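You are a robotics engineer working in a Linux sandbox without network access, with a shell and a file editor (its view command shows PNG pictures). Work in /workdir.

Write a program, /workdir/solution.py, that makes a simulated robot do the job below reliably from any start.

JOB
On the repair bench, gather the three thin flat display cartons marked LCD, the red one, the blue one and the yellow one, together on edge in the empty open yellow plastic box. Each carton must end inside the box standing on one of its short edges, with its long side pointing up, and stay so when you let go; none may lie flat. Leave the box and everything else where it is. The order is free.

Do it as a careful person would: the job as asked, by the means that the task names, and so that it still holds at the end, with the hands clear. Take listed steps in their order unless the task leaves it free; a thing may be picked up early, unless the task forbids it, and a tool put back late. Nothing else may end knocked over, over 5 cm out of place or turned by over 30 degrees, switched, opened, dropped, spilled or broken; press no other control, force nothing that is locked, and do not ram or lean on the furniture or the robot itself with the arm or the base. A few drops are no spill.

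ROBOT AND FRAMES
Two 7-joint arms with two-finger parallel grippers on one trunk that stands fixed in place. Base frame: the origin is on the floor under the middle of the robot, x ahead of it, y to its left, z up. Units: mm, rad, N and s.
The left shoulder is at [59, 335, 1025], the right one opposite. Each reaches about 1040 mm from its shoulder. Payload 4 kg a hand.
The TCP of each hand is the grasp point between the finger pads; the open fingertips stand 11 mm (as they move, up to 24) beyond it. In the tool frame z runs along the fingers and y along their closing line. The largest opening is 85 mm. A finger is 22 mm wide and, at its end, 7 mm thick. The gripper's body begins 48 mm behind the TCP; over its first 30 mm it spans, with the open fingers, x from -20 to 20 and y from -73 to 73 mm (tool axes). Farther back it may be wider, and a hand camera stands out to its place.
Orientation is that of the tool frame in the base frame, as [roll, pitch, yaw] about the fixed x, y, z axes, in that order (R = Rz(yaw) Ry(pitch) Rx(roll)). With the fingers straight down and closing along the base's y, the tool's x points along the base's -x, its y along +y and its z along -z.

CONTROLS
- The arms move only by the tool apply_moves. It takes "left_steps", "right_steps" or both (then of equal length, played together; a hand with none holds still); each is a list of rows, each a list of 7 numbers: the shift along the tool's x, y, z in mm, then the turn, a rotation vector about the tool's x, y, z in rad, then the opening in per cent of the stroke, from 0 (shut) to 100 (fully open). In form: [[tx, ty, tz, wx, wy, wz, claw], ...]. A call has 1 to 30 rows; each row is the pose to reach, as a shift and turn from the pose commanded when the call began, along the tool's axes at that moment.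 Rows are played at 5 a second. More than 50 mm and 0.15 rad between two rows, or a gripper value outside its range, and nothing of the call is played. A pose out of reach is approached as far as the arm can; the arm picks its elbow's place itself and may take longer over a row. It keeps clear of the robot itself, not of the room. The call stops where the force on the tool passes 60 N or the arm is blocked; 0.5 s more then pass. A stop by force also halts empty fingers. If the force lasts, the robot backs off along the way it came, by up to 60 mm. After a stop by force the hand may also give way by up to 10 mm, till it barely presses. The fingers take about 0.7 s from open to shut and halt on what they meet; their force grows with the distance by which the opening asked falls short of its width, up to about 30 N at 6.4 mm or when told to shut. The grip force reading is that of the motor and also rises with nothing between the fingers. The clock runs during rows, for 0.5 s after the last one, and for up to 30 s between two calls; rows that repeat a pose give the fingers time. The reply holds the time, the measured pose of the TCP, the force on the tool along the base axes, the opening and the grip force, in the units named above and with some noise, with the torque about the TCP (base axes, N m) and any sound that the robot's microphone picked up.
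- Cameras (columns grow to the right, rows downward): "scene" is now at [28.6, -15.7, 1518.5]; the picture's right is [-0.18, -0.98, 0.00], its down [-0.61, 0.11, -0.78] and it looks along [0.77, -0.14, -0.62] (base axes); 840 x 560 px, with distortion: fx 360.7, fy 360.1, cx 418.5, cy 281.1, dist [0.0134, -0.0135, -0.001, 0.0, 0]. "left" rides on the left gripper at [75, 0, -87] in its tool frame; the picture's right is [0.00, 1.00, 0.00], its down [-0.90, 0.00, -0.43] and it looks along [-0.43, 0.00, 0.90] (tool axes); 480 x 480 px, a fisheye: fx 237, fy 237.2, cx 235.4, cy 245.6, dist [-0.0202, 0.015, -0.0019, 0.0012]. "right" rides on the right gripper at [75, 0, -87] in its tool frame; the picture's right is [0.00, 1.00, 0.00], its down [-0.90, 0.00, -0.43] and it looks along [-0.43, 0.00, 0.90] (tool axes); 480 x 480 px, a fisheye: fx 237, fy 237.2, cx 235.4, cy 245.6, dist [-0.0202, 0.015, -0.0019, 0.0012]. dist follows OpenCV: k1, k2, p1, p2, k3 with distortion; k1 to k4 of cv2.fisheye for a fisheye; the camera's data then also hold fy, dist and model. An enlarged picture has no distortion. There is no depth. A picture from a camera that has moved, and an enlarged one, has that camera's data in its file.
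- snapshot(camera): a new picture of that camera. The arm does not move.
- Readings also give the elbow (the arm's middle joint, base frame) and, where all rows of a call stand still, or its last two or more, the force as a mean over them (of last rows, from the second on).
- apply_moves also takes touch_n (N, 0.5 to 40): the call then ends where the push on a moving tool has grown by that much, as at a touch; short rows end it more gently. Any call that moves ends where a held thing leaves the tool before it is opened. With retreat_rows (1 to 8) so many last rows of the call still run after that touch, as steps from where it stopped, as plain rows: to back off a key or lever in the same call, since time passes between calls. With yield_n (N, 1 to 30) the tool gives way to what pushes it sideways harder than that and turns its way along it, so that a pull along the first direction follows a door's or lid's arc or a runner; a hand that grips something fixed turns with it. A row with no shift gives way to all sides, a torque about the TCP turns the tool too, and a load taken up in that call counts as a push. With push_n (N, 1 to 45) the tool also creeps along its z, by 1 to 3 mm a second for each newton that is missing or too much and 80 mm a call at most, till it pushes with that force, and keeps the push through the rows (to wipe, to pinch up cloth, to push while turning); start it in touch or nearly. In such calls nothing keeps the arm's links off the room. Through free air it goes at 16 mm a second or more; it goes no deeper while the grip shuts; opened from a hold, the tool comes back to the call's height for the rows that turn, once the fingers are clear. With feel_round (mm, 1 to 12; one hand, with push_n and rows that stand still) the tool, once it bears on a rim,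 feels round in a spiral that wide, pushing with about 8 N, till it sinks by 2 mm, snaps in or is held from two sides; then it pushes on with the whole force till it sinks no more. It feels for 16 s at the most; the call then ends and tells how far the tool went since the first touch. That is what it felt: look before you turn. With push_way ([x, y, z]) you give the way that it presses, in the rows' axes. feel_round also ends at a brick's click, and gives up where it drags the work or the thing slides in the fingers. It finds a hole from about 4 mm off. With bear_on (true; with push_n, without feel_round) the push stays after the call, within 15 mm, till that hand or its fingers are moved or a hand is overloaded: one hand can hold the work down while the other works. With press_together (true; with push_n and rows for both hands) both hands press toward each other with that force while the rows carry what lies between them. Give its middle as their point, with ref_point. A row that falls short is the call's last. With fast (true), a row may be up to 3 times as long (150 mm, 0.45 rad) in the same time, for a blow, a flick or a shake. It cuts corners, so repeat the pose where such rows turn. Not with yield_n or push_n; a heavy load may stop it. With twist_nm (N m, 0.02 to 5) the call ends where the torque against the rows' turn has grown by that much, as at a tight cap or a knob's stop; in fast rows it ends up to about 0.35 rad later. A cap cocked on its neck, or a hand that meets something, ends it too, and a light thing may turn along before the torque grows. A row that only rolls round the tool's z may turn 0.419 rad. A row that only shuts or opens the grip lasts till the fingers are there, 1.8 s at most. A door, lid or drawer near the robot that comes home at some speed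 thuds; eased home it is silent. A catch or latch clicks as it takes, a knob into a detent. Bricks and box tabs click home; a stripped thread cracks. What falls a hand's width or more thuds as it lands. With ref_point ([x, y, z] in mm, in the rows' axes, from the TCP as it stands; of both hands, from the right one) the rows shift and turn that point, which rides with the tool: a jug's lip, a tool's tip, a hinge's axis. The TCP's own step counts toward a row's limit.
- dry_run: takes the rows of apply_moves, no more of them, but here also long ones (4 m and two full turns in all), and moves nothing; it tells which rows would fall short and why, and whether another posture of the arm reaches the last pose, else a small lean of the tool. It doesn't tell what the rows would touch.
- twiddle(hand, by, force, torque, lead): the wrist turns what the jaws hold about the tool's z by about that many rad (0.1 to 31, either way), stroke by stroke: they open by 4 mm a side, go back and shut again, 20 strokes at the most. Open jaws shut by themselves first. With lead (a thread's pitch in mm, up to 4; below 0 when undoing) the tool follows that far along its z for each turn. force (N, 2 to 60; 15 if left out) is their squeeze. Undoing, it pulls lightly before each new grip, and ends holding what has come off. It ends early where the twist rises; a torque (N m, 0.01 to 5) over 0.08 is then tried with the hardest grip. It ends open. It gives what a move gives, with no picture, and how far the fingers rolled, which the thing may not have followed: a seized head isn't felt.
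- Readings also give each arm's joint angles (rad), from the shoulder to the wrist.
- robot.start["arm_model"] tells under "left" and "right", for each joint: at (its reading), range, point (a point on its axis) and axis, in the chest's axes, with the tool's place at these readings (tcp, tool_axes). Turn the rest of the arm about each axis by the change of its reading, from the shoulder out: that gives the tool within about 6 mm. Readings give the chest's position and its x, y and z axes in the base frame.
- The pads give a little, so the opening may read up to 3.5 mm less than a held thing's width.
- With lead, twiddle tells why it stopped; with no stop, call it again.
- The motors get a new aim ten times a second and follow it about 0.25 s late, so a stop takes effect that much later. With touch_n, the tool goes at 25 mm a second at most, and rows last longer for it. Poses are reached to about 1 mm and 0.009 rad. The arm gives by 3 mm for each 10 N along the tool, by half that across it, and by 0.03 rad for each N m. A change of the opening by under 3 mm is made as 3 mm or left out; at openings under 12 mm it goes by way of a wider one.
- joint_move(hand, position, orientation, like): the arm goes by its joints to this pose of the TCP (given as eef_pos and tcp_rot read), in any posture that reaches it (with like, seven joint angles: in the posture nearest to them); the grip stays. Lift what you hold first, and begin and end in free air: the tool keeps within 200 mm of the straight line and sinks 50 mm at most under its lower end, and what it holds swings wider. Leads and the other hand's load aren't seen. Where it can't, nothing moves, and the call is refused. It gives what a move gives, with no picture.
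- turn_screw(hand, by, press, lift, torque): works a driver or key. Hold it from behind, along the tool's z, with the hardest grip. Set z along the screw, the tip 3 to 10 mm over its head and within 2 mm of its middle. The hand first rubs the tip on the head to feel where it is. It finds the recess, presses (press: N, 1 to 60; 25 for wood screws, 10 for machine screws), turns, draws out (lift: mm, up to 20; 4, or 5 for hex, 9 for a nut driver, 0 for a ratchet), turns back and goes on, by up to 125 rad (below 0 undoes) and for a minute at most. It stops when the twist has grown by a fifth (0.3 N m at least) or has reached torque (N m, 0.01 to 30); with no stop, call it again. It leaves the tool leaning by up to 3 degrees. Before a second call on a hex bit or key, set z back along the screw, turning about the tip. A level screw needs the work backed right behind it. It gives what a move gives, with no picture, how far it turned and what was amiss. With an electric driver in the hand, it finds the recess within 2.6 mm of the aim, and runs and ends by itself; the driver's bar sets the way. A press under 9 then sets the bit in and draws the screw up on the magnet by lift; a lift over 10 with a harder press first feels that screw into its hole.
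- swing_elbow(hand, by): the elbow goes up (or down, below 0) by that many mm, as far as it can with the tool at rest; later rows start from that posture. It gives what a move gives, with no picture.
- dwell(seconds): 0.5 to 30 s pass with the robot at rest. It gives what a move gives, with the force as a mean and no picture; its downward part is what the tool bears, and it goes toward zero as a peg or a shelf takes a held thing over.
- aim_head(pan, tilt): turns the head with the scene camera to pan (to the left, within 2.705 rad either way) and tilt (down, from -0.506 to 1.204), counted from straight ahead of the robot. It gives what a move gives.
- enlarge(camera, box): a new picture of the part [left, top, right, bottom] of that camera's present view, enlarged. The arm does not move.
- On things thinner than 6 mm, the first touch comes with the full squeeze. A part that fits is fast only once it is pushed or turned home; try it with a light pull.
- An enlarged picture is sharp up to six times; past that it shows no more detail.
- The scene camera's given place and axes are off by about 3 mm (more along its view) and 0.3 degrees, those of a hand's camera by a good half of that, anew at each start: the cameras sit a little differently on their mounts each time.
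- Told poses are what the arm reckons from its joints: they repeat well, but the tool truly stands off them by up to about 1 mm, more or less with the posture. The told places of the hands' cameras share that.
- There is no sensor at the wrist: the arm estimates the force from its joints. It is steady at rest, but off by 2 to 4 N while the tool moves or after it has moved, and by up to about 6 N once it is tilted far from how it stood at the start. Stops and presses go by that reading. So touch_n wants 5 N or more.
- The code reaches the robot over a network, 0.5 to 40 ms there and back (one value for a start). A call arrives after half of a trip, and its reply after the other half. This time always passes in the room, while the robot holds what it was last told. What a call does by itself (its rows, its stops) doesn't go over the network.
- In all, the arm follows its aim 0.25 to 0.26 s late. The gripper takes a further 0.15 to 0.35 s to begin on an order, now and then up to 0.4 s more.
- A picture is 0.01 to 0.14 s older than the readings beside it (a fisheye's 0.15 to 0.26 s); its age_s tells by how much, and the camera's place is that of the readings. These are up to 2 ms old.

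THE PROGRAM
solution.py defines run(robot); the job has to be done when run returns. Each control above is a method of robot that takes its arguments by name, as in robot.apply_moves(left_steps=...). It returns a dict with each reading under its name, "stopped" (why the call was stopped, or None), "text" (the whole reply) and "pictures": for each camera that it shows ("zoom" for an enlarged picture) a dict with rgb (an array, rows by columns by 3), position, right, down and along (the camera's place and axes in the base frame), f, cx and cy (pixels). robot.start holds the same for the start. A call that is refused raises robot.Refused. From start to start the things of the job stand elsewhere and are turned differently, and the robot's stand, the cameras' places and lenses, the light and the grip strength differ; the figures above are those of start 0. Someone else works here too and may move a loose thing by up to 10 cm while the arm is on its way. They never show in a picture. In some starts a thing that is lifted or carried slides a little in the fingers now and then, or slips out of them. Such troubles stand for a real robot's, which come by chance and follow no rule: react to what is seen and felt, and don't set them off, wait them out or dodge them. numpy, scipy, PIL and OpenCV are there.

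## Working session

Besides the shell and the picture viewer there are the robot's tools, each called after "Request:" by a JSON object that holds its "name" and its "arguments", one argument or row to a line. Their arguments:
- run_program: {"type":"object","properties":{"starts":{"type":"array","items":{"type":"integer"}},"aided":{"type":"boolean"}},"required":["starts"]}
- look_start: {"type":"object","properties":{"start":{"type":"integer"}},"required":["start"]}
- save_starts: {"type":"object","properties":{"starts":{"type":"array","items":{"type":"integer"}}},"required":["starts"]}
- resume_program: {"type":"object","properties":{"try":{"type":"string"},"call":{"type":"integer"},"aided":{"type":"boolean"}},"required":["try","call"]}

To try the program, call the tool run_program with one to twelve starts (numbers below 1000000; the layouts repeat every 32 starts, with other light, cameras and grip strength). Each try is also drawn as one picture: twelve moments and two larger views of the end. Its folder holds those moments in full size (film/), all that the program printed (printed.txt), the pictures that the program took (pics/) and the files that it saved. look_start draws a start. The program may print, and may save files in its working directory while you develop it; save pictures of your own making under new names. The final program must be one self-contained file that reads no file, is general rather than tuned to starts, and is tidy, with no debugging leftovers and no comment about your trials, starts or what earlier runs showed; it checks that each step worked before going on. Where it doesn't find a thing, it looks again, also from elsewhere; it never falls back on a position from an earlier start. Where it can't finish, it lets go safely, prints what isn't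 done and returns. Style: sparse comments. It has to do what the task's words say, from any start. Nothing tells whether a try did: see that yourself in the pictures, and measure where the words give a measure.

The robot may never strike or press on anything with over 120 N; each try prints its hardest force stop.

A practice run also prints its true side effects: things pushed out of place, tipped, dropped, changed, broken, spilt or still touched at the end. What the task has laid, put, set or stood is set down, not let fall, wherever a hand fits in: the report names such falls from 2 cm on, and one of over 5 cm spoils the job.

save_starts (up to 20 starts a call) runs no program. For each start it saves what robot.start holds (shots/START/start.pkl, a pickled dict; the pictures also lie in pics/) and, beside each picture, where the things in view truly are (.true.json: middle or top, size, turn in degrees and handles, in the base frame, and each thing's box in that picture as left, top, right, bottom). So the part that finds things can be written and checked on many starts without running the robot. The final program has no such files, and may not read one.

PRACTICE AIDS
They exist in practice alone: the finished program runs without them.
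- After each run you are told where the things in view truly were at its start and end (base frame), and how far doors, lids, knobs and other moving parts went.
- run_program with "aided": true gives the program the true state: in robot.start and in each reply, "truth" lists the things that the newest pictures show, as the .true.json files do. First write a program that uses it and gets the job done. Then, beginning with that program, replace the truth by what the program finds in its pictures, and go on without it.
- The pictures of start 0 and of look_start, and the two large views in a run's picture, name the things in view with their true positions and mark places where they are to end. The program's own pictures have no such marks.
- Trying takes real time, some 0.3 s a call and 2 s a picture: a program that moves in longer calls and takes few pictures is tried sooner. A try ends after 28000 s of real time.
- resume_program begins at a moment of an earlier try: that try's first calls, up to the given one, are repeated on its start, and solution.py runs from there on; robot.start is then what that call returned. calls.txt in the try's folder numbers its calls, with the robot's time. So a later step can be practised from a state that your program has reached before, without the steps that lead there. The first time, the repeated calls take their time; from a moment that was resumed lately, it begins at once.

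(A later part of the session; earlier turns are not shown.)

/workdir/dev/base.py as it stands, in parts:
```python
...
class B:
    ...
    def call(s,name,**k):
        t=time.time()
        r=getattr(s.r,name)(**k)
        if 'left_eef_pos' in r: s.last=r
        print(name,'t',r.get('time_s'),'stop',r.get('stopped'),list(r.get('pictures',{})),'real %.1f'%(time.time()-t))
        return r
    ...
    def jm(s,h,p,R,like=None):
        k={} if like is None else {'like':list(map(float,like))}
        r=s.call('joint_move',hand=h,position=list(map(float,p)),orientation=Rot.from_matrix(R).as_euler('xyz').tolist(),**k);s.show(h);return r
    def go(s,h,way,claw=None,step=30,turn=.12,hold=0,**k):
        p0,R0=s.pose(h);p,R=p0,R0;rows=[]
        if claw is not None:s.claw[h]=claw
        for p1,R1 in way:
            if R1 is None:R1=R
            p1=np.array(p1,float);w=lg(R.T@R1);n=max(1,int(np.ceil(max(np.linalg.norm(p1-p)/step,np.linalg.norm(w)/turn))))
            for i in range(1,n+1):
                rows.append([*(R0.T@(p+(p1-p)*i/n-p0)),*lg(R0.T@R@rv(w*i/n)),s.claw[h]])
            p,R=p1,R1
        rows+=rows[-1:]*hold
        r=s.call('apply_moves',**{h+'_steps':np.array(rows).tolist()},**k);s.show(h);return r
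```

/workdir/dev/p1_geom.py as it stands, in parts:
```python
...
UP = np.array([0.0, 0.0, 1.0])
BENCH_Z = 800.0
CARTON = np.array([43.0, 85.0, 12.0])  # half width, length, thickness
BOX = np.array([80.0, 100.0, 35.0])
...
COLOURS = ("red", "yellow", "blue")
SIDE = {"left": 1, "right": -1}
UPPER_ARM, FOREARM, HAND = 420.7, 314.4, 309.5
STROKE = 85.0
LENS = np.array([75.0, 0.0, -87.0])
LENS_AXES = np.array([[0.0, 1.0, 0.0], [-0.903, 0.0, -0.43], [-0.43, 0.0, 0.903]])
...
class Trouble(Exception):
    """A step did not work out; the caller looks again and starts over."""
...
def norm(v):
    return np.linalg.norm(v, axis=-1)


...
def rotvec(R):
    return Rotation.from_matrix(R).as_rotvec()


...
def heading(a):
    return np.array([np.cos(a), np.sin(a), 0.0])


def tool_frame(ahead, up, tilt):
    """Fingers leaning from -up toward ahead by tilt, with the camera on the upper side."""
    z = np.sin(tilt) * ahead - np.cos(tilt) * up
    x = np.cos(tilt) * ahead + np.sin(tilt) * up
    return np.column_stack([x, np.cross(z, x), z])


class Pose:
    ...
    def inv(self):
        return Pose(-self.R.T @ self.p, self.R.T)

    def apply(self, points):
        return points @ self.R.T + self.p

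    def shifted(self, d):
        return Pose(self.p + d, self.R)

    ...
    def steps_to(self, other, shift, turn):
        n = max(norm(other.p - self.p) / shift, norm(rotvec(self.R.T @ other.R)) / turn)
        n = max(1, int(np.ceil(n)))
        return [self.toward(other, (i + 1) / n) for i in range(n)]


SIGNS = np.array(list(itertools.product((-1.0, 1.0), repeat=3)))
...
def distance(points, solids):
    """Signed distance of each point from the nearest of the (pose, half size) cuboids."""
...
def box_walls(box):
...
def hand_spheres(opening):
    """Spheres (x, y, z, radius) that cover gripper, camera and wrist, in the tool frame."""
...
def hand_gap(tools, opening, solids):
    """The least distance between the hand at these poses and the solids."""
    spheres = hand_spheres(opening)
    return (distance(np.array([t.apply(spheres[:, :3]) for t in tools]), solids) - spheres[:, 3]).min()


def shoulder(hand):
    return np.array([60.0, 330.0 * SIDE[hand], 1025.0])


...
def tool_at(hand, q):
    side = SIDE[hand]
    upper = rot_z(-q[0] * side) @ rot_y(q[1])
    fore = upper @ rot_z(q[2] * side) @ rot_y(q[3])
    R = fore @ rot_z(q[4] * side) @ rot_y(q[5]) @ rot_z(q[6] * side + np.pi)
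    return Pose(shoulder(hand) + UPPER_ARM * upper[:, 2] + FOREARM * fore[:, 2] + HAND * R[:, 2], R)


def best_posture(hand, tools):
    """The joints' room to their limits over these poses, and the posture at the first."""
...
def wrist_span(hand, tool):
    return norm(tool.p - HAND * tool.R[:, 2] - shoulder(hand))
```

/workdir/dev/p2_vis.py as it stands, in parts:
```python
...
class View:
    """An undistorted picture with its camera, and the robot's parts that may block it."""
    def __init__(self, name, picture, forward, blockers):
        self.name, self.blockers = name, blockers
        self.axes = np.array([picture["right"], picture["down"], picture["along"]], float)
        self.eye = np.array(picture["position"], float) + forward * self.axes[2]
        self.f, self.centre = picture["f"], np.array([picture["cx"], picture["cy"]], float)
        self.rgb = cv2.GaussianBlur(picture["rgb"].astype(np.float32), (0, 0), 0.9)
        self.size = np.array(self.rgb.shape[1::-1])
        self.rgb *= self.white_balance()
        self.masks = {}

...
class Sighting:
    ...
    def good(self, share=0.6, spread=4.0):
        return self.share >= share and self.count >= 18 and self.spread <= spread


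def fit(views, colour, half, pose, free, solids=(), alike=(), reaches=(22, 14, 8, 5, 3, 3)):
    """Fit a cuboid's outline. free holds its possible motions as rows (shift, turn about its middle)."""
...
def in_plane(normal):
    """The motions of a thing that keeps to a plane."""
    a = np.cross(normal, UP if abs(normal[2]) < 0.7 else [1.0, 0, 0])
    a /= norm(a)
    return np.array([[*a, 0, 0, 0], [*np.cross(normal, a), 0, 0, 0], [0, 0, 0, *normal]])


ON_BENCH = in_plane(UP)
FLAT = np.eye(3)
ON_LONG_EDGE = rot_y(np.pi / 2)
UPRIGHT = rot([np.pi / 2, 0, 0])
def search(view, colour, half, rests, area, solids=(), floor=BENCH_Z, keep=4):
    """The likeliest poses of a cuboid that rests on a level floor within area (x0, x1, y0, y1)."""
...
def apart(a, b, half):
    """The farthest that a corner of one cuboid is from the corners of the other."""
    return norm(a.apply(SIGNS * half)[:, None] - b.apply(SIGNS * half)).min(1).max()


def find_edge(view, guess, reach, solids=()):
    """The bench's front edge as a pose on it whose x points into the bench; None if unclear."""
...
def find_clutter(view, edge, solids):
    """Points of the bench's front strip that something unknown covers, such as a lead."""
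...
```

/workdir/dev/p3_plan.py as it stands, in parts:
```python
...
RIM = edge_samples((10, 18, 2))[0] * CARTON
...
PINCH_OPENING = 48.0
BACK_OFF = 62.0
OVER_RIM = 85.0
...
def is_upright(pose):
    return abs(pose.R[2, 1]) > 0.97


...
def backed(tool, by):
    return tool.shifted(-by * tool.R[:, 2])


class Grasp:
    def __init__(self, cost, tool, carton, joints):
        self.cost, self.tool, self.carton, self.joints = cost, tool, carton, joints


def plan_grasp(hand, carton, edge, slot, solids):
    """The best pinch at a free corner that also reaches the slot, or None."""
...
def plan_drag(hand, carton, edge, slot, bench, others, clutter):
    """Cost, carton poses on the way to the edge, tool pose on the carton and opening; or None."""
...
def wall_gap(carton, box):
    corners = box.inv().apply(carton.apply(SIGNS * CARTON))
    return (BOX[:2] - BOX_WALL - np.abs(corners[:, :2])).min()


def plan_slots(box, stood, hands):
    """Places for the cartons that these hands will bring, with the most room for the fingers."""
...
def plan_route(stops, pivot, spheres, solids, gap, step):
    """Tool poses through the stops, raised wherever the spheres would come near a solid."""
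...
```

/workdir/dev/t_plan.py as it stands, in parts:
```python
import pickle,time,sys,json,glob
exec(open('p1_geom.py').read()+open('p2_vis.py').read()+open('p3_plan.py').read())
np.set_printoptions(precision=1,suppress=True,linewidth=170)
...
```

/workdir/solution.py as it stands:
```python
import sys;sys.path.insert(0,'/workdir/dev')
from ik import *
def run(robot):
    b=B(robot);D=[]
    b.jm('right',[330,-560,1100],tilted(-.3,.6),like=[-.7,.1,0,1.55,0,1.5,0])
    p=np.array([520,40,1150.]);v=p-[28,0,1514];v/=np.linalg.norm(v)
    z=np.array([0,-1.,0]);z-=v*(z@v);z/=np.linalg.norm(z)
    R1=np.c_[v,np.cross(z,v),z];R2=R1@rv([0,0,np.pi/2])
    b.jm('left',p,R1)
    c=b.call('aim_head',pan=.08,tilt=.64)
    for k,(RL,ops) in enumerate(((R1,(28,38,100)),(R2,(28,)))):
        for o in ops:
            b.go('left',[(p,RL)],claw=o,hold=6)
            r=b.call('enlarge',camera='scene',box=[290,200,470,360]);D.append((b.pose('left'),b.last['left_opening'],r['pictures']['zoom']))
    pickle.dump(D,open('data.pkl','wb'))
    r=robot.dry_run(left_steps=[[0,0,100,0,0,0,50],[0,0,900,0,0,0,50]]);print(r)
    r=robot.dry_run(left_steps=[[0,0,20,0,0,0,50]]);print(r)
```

View /tmp/a.png

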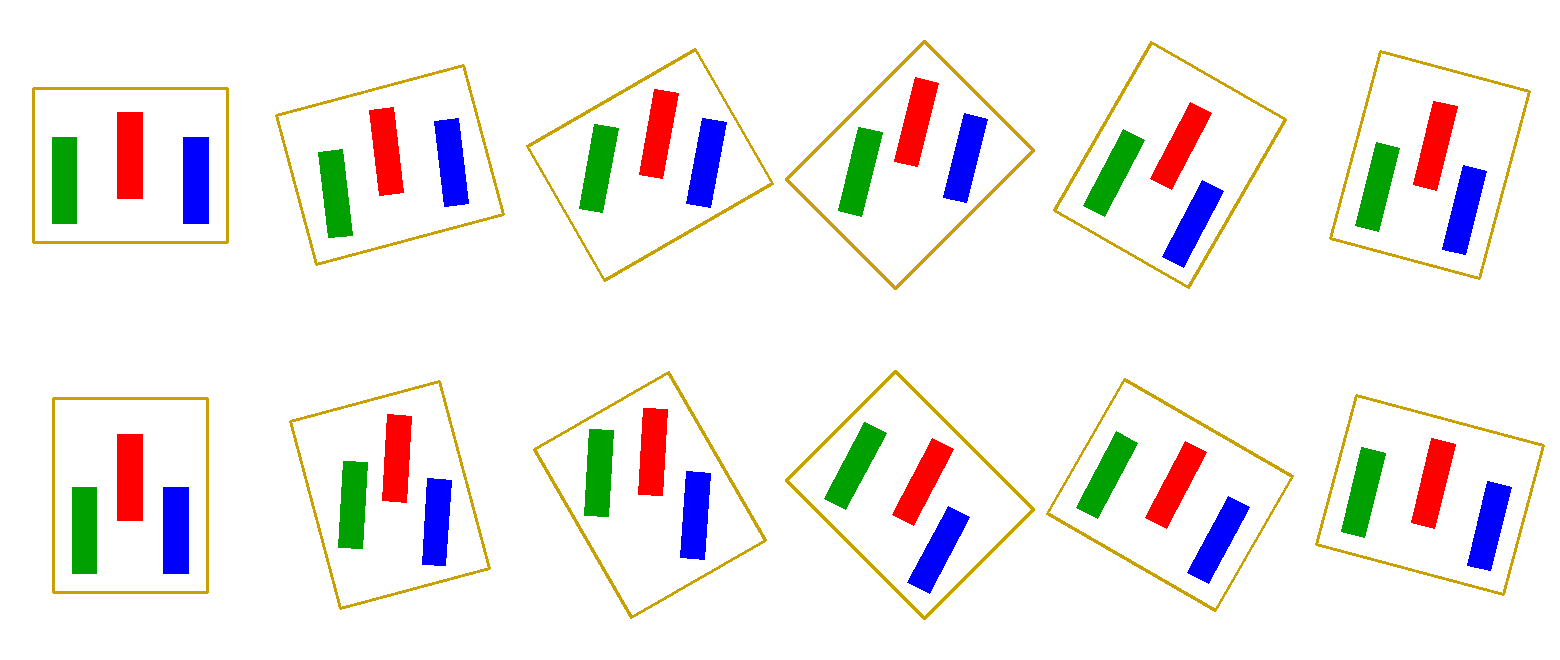

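```bash
cd /workdir/dev; cat > p4_rig.py <<'E'


# ---------------------------------------------------------------- the robot

class Rig:
    """The robot, with moves given as tool poses in the base frame."""

    def __init__(self, robot):
        self.robot, self.now = robot, robot.start
        self.claw = {hand: STROKE for hand in SIDE}
        self.forward = {"scene": 0.0, "left": 0.0, "right": 0.0}
        self.head = None

    def call(self, name, **arguments):
        try:
            reply = getattr(self.robot, name)(**arguments)
        except self.robot.Refused as why:
            raise Trouble(f"{name} was refused: {why}")
        if "left_eef_pos" in reply:
            self.now = reply
        return reply

    def tool(self, hand):
        return Pose(self.now[f"{hand}_eef_pos"], Rotation.from_euler("xyz", self.now[f"{hand}_tcp_rot"]).as_matrix())

    def joints(self, hand):
        return np.array(self.now[f"{hand}_joint angles"])

    def opening(self, hand):
        return self.now[f"{hand}_opening"]

    def follow(self, hand, poses, shift=32.0, turn=0.1, hold=0, **options):
        """Go through the poses; returns the reason if the move was stopped."""
        way = [self.tool(hand)]
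        for pose in poses:
            way += way[-1].steps_to(pose, shift, turn)
        way = way[1:] + way[-1:] * hold
        for part in np.array_split(np.array(way), -(-len(way) // 30)):
            back = self.tool(hand).inv()
            rows = [[*step.p, *rotvec(step.R), 100 * self.claw[hand] / STROKE] for step in (back @ p for p in part)]
            if "push_n" in options:
                options["push_way"] = (back.R @ -UP).tolist()
            stopped = self.call("apply_moves", **{f"{hand}_steps": np.array(rows).tolist()}, **options)["stopped"]
            if stopped:
                return stopped
        return None

    def move(self, hand, poses, **options):
        """Follow the poses through free air and make sure that the tool has arrived."""
        stopped = self.follow(hand, poses, **options)
        if stopped or norm(self.tool(hand).p - poses[-1].p) > 12:
            raise Trouble(f"the {hand} hand did not get through ({stopped or 'out of reach'})")

    def grip(self, hand, opening, wait=4):
        self.claw[hand] = opening
        self.call("apply_moves", **{f"{hand}_steps": [[0, 0, 0, 0, 0, 0, 100 * opening / STROKE]] * wait})

    def swing(self, hand, goal, joints):
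        """A move by the joints, in pieces short enough to keep near a straight line."""
        start = self.joints(hand)
        way = np.array([tool.p for tool in joint_path(hand, start, joints)])
        line = np.linspace(way[0], way[-1], len(way))
        if norm(way - line).max() > 140 or way[:, 2].min() < line[:, 2].min() - 30:
            middle = (start + joints) / 2
            self.swing(hand, tool_at(hand, middle), middle)
        reply = self.call("joint_move", hand=hand, position=goal.p.tolist(), like=joints.tolist(),
                          orientation=Rotation.from_matrix(goal.R).as_euler("xyz").tolist())
        if reply["stopped"] or norm(self.tool(hand).p - goal.p) > 15:
            raise Trouble(f"the {hand} arm did not get through ({reply['stopped']})")

    def aim_head(self):
        self.call("aim_head", pan=0.0, tilt=0.72)
        self.head = self.call("snapshot", camera="scene")["pictures"]["scene"]

    def blockers(self, camera):
        spheres = []
        for hand in SIDE:
            tool = self.tool(hand)
            own = hand_spheres(round(self.opening(hand)))
            own = own[(own[:, 0] < 40) & (own[:, 2] > -100)] if hand == camera else own
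            spheres.append(np.column_stack([tool.apply(own[:, :3]), own[:, 3]]))
            elbow = self.now[f"{hand}_elbow"]
            for end in () if hand == camera else (shoulder(hand), backed(tool, HAND).p):
                spheres.append(np.column_stack([np.linspace(elbow, end, 10), np.full(10, 58)]))
        return np.vstack(spheres)

    def look(self, camera, points):
        """An enlarged view of the part of a camera's picture that holds these points."""
        if camera == "scene":
            head = self.head
            d = (points - head["position"]) @ np.array([head["right"], head["down"], head["along"]]).T
            uv, size = head["f"] * d[:, :2] / d[:, 2:] + [head["cx"], head["cy"]], head["rgb"].shape[1::-1]
            low, high = uv.min(0) - 8, uv.max(0) + 8
        else:
            d = (self.tool(camera).inv().apply(points) - LENS) @ LENS_AXES.T
            off = norm(d[:, :2]) + 1e-9
            uv, size = 240 + 237 * d[:, :2] * (np.arctan2(off, d[:, 2]) / off)[:, None], (480, 480)
            half = np.clip(np.ptp(uv, axis=0).max() / 2 + 10, 45, 170)
            middle = np.clip((uv.min(0) + uv.max(0)) / 2, half, 480 - half)
            low, high = middle - half, middle + half
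        box = np.r_[np.clip(low, 0, np.subtract(size, 40)), np.clip(high, 40, size)]
        picture = self.call("enlarge", camera=camera, box=[int(v) for v in box])["pictures"]["zoom"]
        return View(camera, picture, self.forward[camera], self.blockers(camera))
E
cat > p5_job.py <<'E'


# ---------------------------------------------------------------- the job

def rest_pose(hand):
    """Out of the head camera's way, with the hand's camera looking across the bench."""
    return Pose([520, 540 * SIDE[hand], 1090], tool_frame(heading(-0.6 * SIDE[hand]), UP, 1.35))


def corners(pose, half, margin=0.0):
    return pose.apply(SIGNS * (half + margin))


def other(hand):
    return "left" if hand == "right" else "right"


class Job:
    def __init__(self, robot):
        self.rig = Rig(robot)
        self.edge = self.box = None
        self.clutter = np.zeros((0, 3))
        self.cartons = {}
        self.holding = None

    # ---- what is known of the bench

    def bench(self):
        return [(self.edge @ Pose([400, 0, -100], np.eye(3)), np.array([400.0, 760, 100]))]

    def things(self, but=None):
        cartons = [(pose, CARTON) for colour, pose in self.cartons.items() if colour != but]
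        return cartons + ([] if self.box is None else [(self.box, BOX)])

    def screens(self, colour):
        """The solids that may hide a carton, and those that it can't be told from."""
        cartons = [(pose, CARTON) for name, pose in self.cartons.items() if name != colour]
        return (cartons, [(self.box, BOX)]) if colour == "yellow" else (cartons + box_walls(self.box), [])

    def in_box(self, colour):
        return colour in self.cartons and wall_gap(self.cartons[colour], self.box) > -12

    def done(self, colour):
        return self.in_box(colour) and is_upright(self.cartons[colour])

    def hand_for(self, colour):
        return "left" if self.cartons[colour].p[1] > np.clip(self.box.p[1], -100, 100) else "right"

    def next_slot(self, colour, hand):
        later = [self.hand_for(c) if c in self.cartons else other(hand)
                 for c in COLOURS if c != colour and not self.in_box(c)]
        stood = [pose for c, pose in self.cartons.items() if c != colour and self.in_box(c)]
        return plan_slots(self.box, stood, [hand] + later)[0]

    # ---- looking

    def find_carton(self, view, colour):
        solids, alike = self.screens(colour)
        area = (self.edge.p[0] - 20, self.edge.p[0] + 420, -720, 720)
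        guesses = search(view, colour, CARTON, (FLAT, ON_LONG_EDGE, UPRIGHT), area, [(self.box, BOX)])
        found = [fit([view], colour, CARTON, guess, ON_BENCH, solids, alike) for guess in guesses]
        found = [s for s in found if s.good(0.66) and distance(s.pose.p, [(self.box, BOX)]) > 5]
        return max(found, key=lambda s: s.share).pose if found else None

    def find_box(self, view):
        area = (self.edge.p[0], self.edge.p[0] + 400, -500, 500)
        found = [self.fit_box([view], guess) for guess in search(view, "yellow", BOX, [FLAT], area)]
        found = [s for s in found if s.good(0.55)]
        return max(found, key=lambda s: s.share).pose if found else None

    def fit_box(self, views, guess):
        solids = [(pose, CARTON) for colour, pose in self.cartons.items() if colour != "yellow"]
        alike = [(self.cartons["yellow"], CARTON)] if "yellow" in self.cartons else []
        return fit(views, "yellow", BOX, guess, ON_BENCH, solids, alike)

    def outlooks(self):
        """Views of the bench's front strip: from the head, then from the hands."""
        x = 720 if self.edge is None else self.edge.p[0]
        strip = corners(Pose([x + 100, 0, BENCH_Z + 30], np.eye(3)), np.array([230, 640, 60]))
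        yield self.rig.look("scene", strip)
        for hand, y in (("left", 100), ("right", -150), ("left", 400), ("right", -400)):
            spot = Pose([x + 130, y, BENCH_Z], np.eye(3))
            self.travel(hand, plan_outlook(hand, spot.p, self.things(), 430))
            yield self.rig.look(hand, corners(spot, np.array([220, 260, 0])))
            self.park(hand)

    def survey(self):
        """Find the edge, the box and every carton that isn't in the box yet."""
        for hand in SIDE:
            self.park(hand)
        self.cartons = {colour: pose for colour, pose in self.cartons.items() if self.in_box(colour)}
        box_seen = False
        for view in self.outlooks():
            self.edge = self.edge or find_edge(view, Pose([720, 0, BENCH_Z], np.eye(3)), 160)
            if self.edge is None:
                continue
            if not box_seen:
                box = self.find_box(view)
                box_seen = box is not None
                if box_seen and (self.box is None or apart(box, self.box, BOX) > 25):
                    self.box = box
            if self.box is None:
                continue
            for colour in COLOURS:
                pose = None if colour in self.cartons else self.find_carton(view, colour)
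                if pose is not None:
                    self.cartons[colour] = pose
            if len(self.cartons) == len(COLOURS):
                if view.name == "scene":
                    self.clutter = find_clutter(view, self.edge, self.things())
                break
        note("survey", self)  # dev
        if self.box is None:
            raise Trouble("the box is not to be seen")

    def refit(self, view, colour):
        sighting = fit([view], colour, CARTON, self.cartons[colour], ON_BENCH, *self.screens(colour))
        note("refit", view.name, colour, sighting)  # dev
        return sighting

    def inspect(self, hand, colour):
        """Measure a carton, its neighbours and the edge in front of it from close by."""
        for attempt in range(4):
            carton = self.cartons[colour]
            foot = self.edge.apply(self.edge.inv().apply(carton.p) * [0, 1, 0])
            self.travel(hand, plan_outlook(hand, (0.6 * carton.p + 0.4 * foot), self.things(), 300 + 25 * attempt))
            view = self.rig.look(hand, np.vstack([corners(carton, CARTON, 70), foot - [40, 0, 0]]))
            sighting = self.refit(view, colour)
            if not sighting.good():
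                pose = self.find_carton(view, colour)
                if pose is None:
                    raise Trouble(f"the {colour} carton is no longer where it was")
                self.cartons[colour] = pose
                continue
            self.cartons[colour] = sighting.pose
            self.rig.forward[hand] += 0.5 * sighting.forward
            for name in self.cartons:
                if name != colour and not self.in_box(name):
                    neighbour = self.refit(view, name)
                    if neighbour.good(0.7, 2.0):
                        self.cartons[name] = neighbour.pose
            box = self.fit_box([view], self.box)
            note("box", view.name, box)  # dev
            if box.good(0.6, 2.0):
                self.box = box.pose
            edge = find_edge(view, self.edge, 22, self.things())
            note("edge", None if edge is None else (edge.p[0], edge.R[1, 0]))  # dev
            if edge is not None:
                self.edge = edge
                return
        raise Trouble(f"the {colour} carton and the bench's edge are not clear to see")

    def still_there(self, hand, colour, within):
        """Whether a carton lies where it was last seen, as far as the hand's camera can tell."""
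        carton = self.cartons[colour]
        sighting = self.refit(self.rig.look(hand, corners(carton, CARTON, 15)), colour)
        return sighting.good(0.5, 8.0) and apart(sighting.pose, carton, CARTON) < within

    def measure_held(self, hand, colour, held):
        """The held carton's pose in the tool frame."""
        tool = self.rig.tool(hand)
        guess = tool @ held
        views = [self.rig.look(camera, corners(guess, CARTON, 20)) for camera in (hand, other(hand), "scene")]
        free = in_plane(tool.R[:, 1])
        sighting = fit(views, colour, CARTON, guess, free, *self.screens(colour))
        note("held", colour, sighting, apart(sighting.pose, guess, CARTON))  # dev
        if not sighting.good(0.55):
            raise Trouble(f"the {colour} carton is not clear to see in the hand")
        return tool.inv() @ sighting.pose

    # ---- moving the empty hand

    def reach(self, hand, goal, gap=22.0):
        """Go to a pose near by, passing over whatever is in the way."""
        spheres = hand_spheres(STROKE)
        way = plan_route([self.rig.tool(hand), goal], np.zeros(3), spheres, self.things(), gap, 30.0)
        self.rig.move(hand, way + [goal], shift=45.0, turn=0.12, hold=2)

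    def travel(self, hand, goal, joints=None):
        """Go to a pose in free air by the joints, from higher up if the way is not clear."""
        rig = self.rig
        if norm(rig.tool(hand).p - goal.p) < 3 and norm(rotvec(rig.tool(hand).R.T @ goal.R)) < 0.05:
            return
        joints = best_posture(hand, [goal])[1] if joints is None else joints
        solids = self.things() + ([] if self.edge is None else self.bench())
        for attempt in range(4):
            if attempt == 3 or hand_gap(joint_path(hand, rig.joints(hand), joints)[2:-2], STROKE, solids) > 28:
                break
            rig.follow(hand, [rig.tool(hand).shifted([-40, 0, 50])])
        rig.swing(hand, goal, joints)
        rig.call("dwell", seconds=0.5)

    def park(self, hand):
        self.travel(hand, rest_pose(hand))

    # ---- handling a carton

    def drag(self, hand, colour, plan):
        """Press on a carton with both fingertips and draw it to the edge."""
        rig = self.rig
        _, path, press, rig.claw[hand] = plan
        first = path[0] @ press
        self.reach(hand, first.shifted(60 * UP))
        rig.move(hand, [first.shifted(16 * UP)], shift=15.0, hold=2)
        if self.still_there(hand, colour, 9):
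            touched = rig.follow(hand, [first.shifted(-7 * UP)], shift=3.0, touch_n=5.0)
            note("touch", touched, rig.tool(hand).p - first.p)  # dev
            rig.call("dwell", seconds=0.5)
            if abs(rig.tool(hand).p[2] - first.p[2]) < 5 and self.still_there(hand, colour, 9):
                sunk = (rig.tool(hand).p[2] - first.p[2]) * UP
                rig.follow(hand, [(pose @ press).shifted(sunk) for pose in path], shift=9.0, push_n=10.0)
                self.cartons[colour] = rig.tool(hand).shifted(-sunk) @ press.inv()
                self.cartons[colour] = min(path, key=lambda pose: norm(pose.p - self.cartons[colour].p))
        rig.claw[hand] = rig.opening(hand)
        rig.move(hand, [rig.tool(hand).shifted(z * UP) for z in (12, 60)])
        rig.claw[hand] = STROKE

    def pinch(self, hand, colour, grasp):
        """Take hold of the overhanging corner; returns the carton's pose in the tool frame, or None."""
        rig = self.rig
        tool = grasp.tool.shifted(0.7 * UP)
        ready = backed(tool, BACK_OFF)
        self.travel(hand, ready.shifted(170 * UP), grasp.joints)
        rig.claw[hand] = PINCH_OPENING
        rig.move(hand, [ready.shifted(80 * UP)], hold=3)
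        if self.still_there(hand, colour, 9):
            rig.move(hand, [ready], shift=20.0, hold=1)
            touched = rig.follow(hand, [tool], shift=6.0, touch_n=8.0)
            note("approach", touched, rig.tool(hand).p - tool.p)  # dev
            if norm(rig.tool(hand).p - tool.p) < 4:
                rig.grip(hand, 0.0, 6)
                if 18 < rig.opening(hand) < 27:
                    self.holding = hand
                    return tool.inv() @ grasp.carton.shifted(0.7 * UP)
                rig.grip(hand, PINCH_OPENING, 6)
            rig.move(hand, [ready], shift=15.0)
        rig.move(hand, [ready.shifted(170 * UP)])
        return None

    def carry(self, hand, colour, held, stops, gap=14.0):
        """Bring the held carton through these poses, clear of everything."""
        rig = self.rig
        spheres = np.vstack([hand_spheres(24.0), np.column_stack([held.apply(RIM), np.zeros(len(RIM))])])
        tools = [rig.tool(hand)] + [stop @ held.inv() for stop in stops]
        way = plan_route(tools, held.p, spheres, self.things(colour) + self.bench(), gap, 16.0)
        stopped = rig.follow(hand, way, shift=24.0, turn=0.07, hold=2)
        note("carry", stopped, rig.tool(hand).p - way[-1].p)  # dev
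        if stopped or not 18 < rig.opening(hand) < 27:
            raise Trouble(f"the {colour} carton was lost on the way ({stopped})")

    def set_down(self, hand, colour, held, slot):
        rig = self.rig
        side = -SIDE[hand] * slot.R[:, 2]
        beside = next(slot.shifted(d * side + 12 * UP) for d in range(60, 400, 10)
                      if distance(slot.shifted(d * side).apply(RIM), [(self.box, BOX)]).min() > 45)
        self.carry(hand, colour, held, [(rig.tool(hand) @ held).shifted(12 * UP), beside])
        held = self.measure_held(hand, colour, held)
        views = [rig.look(camera, corners(self.box, BOX, 30)) for camera in (hand, other(hand), "scene")]
        self.cartons[colour] = rig.tool(hand) @ held
        box = self.fit_box(views, self.box)
        note("box", "all", box)  # dev
        if box.good(0.5):
            self.box = box.pose
        slot = self.next_slot(colour, hand)
        above = slot.shifted(OVER_RIM * UP)
        self.carry(hand, colour, held, [above], gap=12.0)
        held = self.measure_held(hand, colour, held)
        rig.move(hand, [above @ held.inv()], shift=10.0, turn=0.04, hold=1)
        tool = slot @ held.inv()
        touched = rig.follow(hand, [tool.shifted(12 * UP)], shift=5.0, touch_n=8.0)
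        note("lower", touched, rig.tool(hand).p - tool.p)  # dev
        touched = rig.follow(hand, [tool.shifted(-8 * UP)], shift=1.5, touch_n=5.0)
        note("land", touched, rig.tool(hand).p - tool.p)  # dev
        rig.grip(hand, 33.0, 6)
        self.holding = None
        self.cartons[colour] = slot
        tool = rig.tool(hand)
        rig.move(hand, [backed(tool, 60)], shift=8.0)
        rig.move(hand, [backed(tool, 110).shifted(40 * UP)])
        rig.claw[hand] = STROKE

    def stow(self, colour):
        hand = self.hand_for(colour)
        for attempt in range(7):
            self.inspect(hand, colour)
            carton, others = self.cartons[colour], self.things(colour)
            slot = self.next_slot(colour, hand)
            grasp = plan_grasp(hand, carton, self.edge, slot, self.bench() + others)
            note("grasp", None if grasp is None else grasp.cost)  # dev
            if grasp is None or grasp.cost > 1.2 + 0.5 * attempt:
                plan = plan_drag(hand, carton, self.edge, slot, self.bench(), others, self.clutter)
                note("drag", None if plan is None else (plan[0], plan[1][-1].p - carton.p, rotvec(plan[1][-1].R @ carton.R.T)[2], len(plan[1]), plan[3]))  # dev
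                if plan is not None and (grasp is None or plan[0] < grasp.cost):
                    self.drag(hand, colour, plan)
                    continue
            if grasp is None:
                break
            held = self.pinch(hand, colour, grasp)
            if held is not None:
                self.set_down(hand, colour, held, slot)
                return
        raise Trouble(f"no way was found to take hold of the {colour} carton")


def run(robot):
    job = Job(robot)
    job.rig.aim_head()
    for attempt in range(3):
        job.survey()
        todo = [colour for colour in job.cartons if not job.in_box(colour)]
        if not todo:
            break
        job.stow(min(todo, key=lambda colour: norm(job.cartons[colour].p - job.box.p)))
    job.survey()
E
cat >> p1_geom.py <<'E'


def joint_path(hand, start, end):
    return [tool_at(hand, q) for q in np.linspace(start, end, 25)]
E
python3 - <<'E'
s=open('p3_plan.py').read()
s=s.replace('''class Grasp:''','''def plan_outlook(hand, spot, solids, away):
    """A tool pose from which the hand's camera looks at a spot as steeply as the arm allows."""
    toward = spot - shoulder(hand)
    ahead = heading(np.arctan2(toward[1], toward[0]))
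    for extra, tilt in itertools.product((0, 40, 80, 150, 250), np.radians(np.arange(25, 86, 5))):
        R = tool_frame(ahead, UP, tilt)
        tool = Pose(spot - R @ ((away + extra) * LENS_AXES[2] + LENS), R)
        if wrist_span(hand, tool) < 690 and hand_gap([tool], STROKE, solids) > 40:
            return tool
    raise Trouble("a place on the bench is out of reach")


class Grasp:''')
open('p3_plan.py','w').write(s)
E
cat > p9_dev.py <<'E'


# ---------------------------------------------------------------- dev only
import pickle, time, traceback
np.set_printoptions(precision=1, suppress=True, linewidth=200)
_LOG = []
_REC = []
_TRUTH = [None]


def _fmt(a):
    if isinstance(a, Sighting):
        return "[%s share %.2f n %d spread %.1f fwd %.1f]" % (_fmt(a.pose), a.share, a.count, a.spread, a.forward)
    if isinstance(a, Pose):
        k = int(np.abs(a.R[2]).argmax())
        ax = a.R[:, 0] if k else a.R[:, 1]
        return "%s yaw %.1f up%d tilt %.1f" % (a.p, (np.degrees(np.arctan2(ax[1], ax[0])) + 90) % 180 - 90, k, np.degrees(np.arccos(min(1, abs(a.R[2, k])))))
    if isinstance(a, Job):
        return "edge %s box %s | %s | clutter %d" % (_fmt(a.edge), _fmt(a.box), " | ".join(c + " " + _fmt(p) for c, p in a.cartons.items()), len(a.clutter))
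    if isinstance(a, (float, np.floating)):
        return "%.2f" % a
    if isinstance(a, tuple):
        return "(" + ", ".join(map(_fmt, a)) + ")"
    return str(a)


def note(*a):
    _LOG.append("   # " + " ".join(map(_fmt, a)))


def _truth(reply):
    out = []
    for t in reply.get("truth", []):
        if t["name"] == "display carton":
            out.append("C%s y%.0f t%s" % ([int(v) for v in t["centre"]], (t["yaw"] + 90) % 180 - 90, t.get("tilt")))
        elif t["name"] == "dead cell box":
            out.append("B%s y%.0f" % ([int(v) for v in t["top"]], (t["yaw"] + 90) % 180 - 90))
    return out


class _Spy:
    def __init__(self, robot):
        self.robot, self.start, self.Refused = robot, robot.start, robot.Refused
        self.n, self.seen, self.clock = 0, set(), time.process_time()
        _REC.append(("start", {}, self.pack(robot.start)))

    def pack(self, reply):
        r = dict(reply)
        r["pictures"] = {k: dict(p, rgb=cv2.imencode(".png", p["rgb"])[1]) for k, p in reply.get("pictures", {}).items()}
        return r

    def __getattr__(self, name):
        def call(**k):
            self.n += 1
            cpu = time.process_time() - self.clock
            try:
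                r = getattr(self.robot, name)(**k)
            except self.Refused as why:
                _REC.append((name, k, str(why)))
                _LOG.append("%d %s REFUSED %s" % (self.n, name, why))
                raise
            _REC.append((name, k, self.pack(r)))
            hand = k.get("hand") or ("left" if "left_steps" in k else "right" if "right_steps" in k else None)
            line = "%d %s" % (self.n, name) + (" (cpu %.1f)" % cpu if cpu > 1.5 else "")
            if name == "enlarge":
                line += " %s %s" % (k["camera"], k["box"])
            if hand:
                rows = k.get(hand + "_steps")
                line += " %s%s%s t%.0f p%s F%s op%.1f q%s" % (
                    hand[0], len(rows) if rows else "", "".join(" %s=%s" % (o, k[o]) for o in ("touch_n", "push_n") if o in k), r["time_s"],
                    np.array(r[hand + "_eef_pos"]), np.array(r[hand + "_contact_force"]), r[hand + "_opening"], np.array(r[hand + "_joint angles"]))
            if r.get("stopped"):
                line += " STOP " + str(r["stopped"])
            line += "".join(" SOUND %s" % v for key, v in r.items() if "sound" in key or "hear" in key)
            now = _truth(r)
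            new = [t for t in now if t not in self.seen]
            self.seen.update(now)
            _LOG.append(line + ("\n      T " + " ".join(new) if new else ""))
            self.clock = time.process_time()
            return r
        return call


_run = run


def run(robot):
    t = time.time()
    spy = _Spy(robot)
    try:
        _run(spy)
    except Exception:
        _LOG.append(traceback.format_exc())
        print(traceback.format_exc()[-600:])
    print("calls", spy.n, "real %.0f s" % (time.time() - t))
    open("log.txt", "w").write("\n".join(_LOG) + "\n")
    pickle.dump(_REC, open("rec.pkl", "wb"))
E
cat > build.py <<'E'
import sys,os
os.chdir(os.path.dirname(os.path.abspath(__file__)))
src=''.join(open(f).read() for f in ('p1_geom.py','p2_vis.py','p3_plan.py','p4_rig.py','p5_job.py'))
dev=src+open('p9_dev.py').read()
final=''.join(l for l in src.splitlines(True) if not l.rstrip().endswith('# dev'))
open('devsol.py','w').write(dev)
open('../solution.py','w').write(final if 'final' in sys.argv else dev)
compile(final,'final','exec');compile(dev,'dev','exec')
print('built',len(final.splitlines()),'lines')
E
python3 build.py
```

```text
built 1124 lines
```

Request:
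{"name": "run_program", "arguments": {
  "starts": [0],
  "aided": true
}}

```text
start 0: the program ran to its end; ended at 268 s after 146 calls; force stops 0; side effects: none; picture: runs/008_start0/film.png
truly, at the start (base frame, mm): display carton middle [827.0, 148.0, 812.0], turned -111.0 degrees; dead cell box top [854.0, -45.0, 804.0], turned 71.0 degrees; display carton middle [904.0, -350.0, 812.0], turned 66.0 degrees; display carton middle [886.0, 446.0, 812.0], turned -19.0 degrees; used-battery box middle [854.0, -45.0, 835.0], turned 71.0 degrees
truly, at the end (base frame, mm): display carton middle [870.0, -51.0, 889.0], turned 162.0 degrees; dead cell box top [854.0, -47.0, 804.0], turned 72.0 degrees; display carton middle [806.0, -78.0, 889.0], turned -17.0 degrees; display carton middle [827.0, 10.0, 889.0], turned -17.0 degrees
truly, parts that move: tool drawer slides from 0 (shut) to 340 (open) mm: 0 at the start, 0 to 0 on the way, 0 at the end; left cupboard door turns from 0 (shut) to 100 (open) degrees: 0 at the start, 0 to 0 on the way, 0 at the end; tare key slides from 0 (shut) to 2 (open) mm: -0 at the start, -0 to -0 on the way, -0 at the end; multimeter dial turns from 0 (shut) to 60 (open) degrees: 0 at the start, 0 to 0 on the way, 0 at the end; display drawer slides from 0 (shut) to 340 (open) mm: 0 at the start, 0 to 0 on the way, 0 at the end
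calls 146 real 220 s
```

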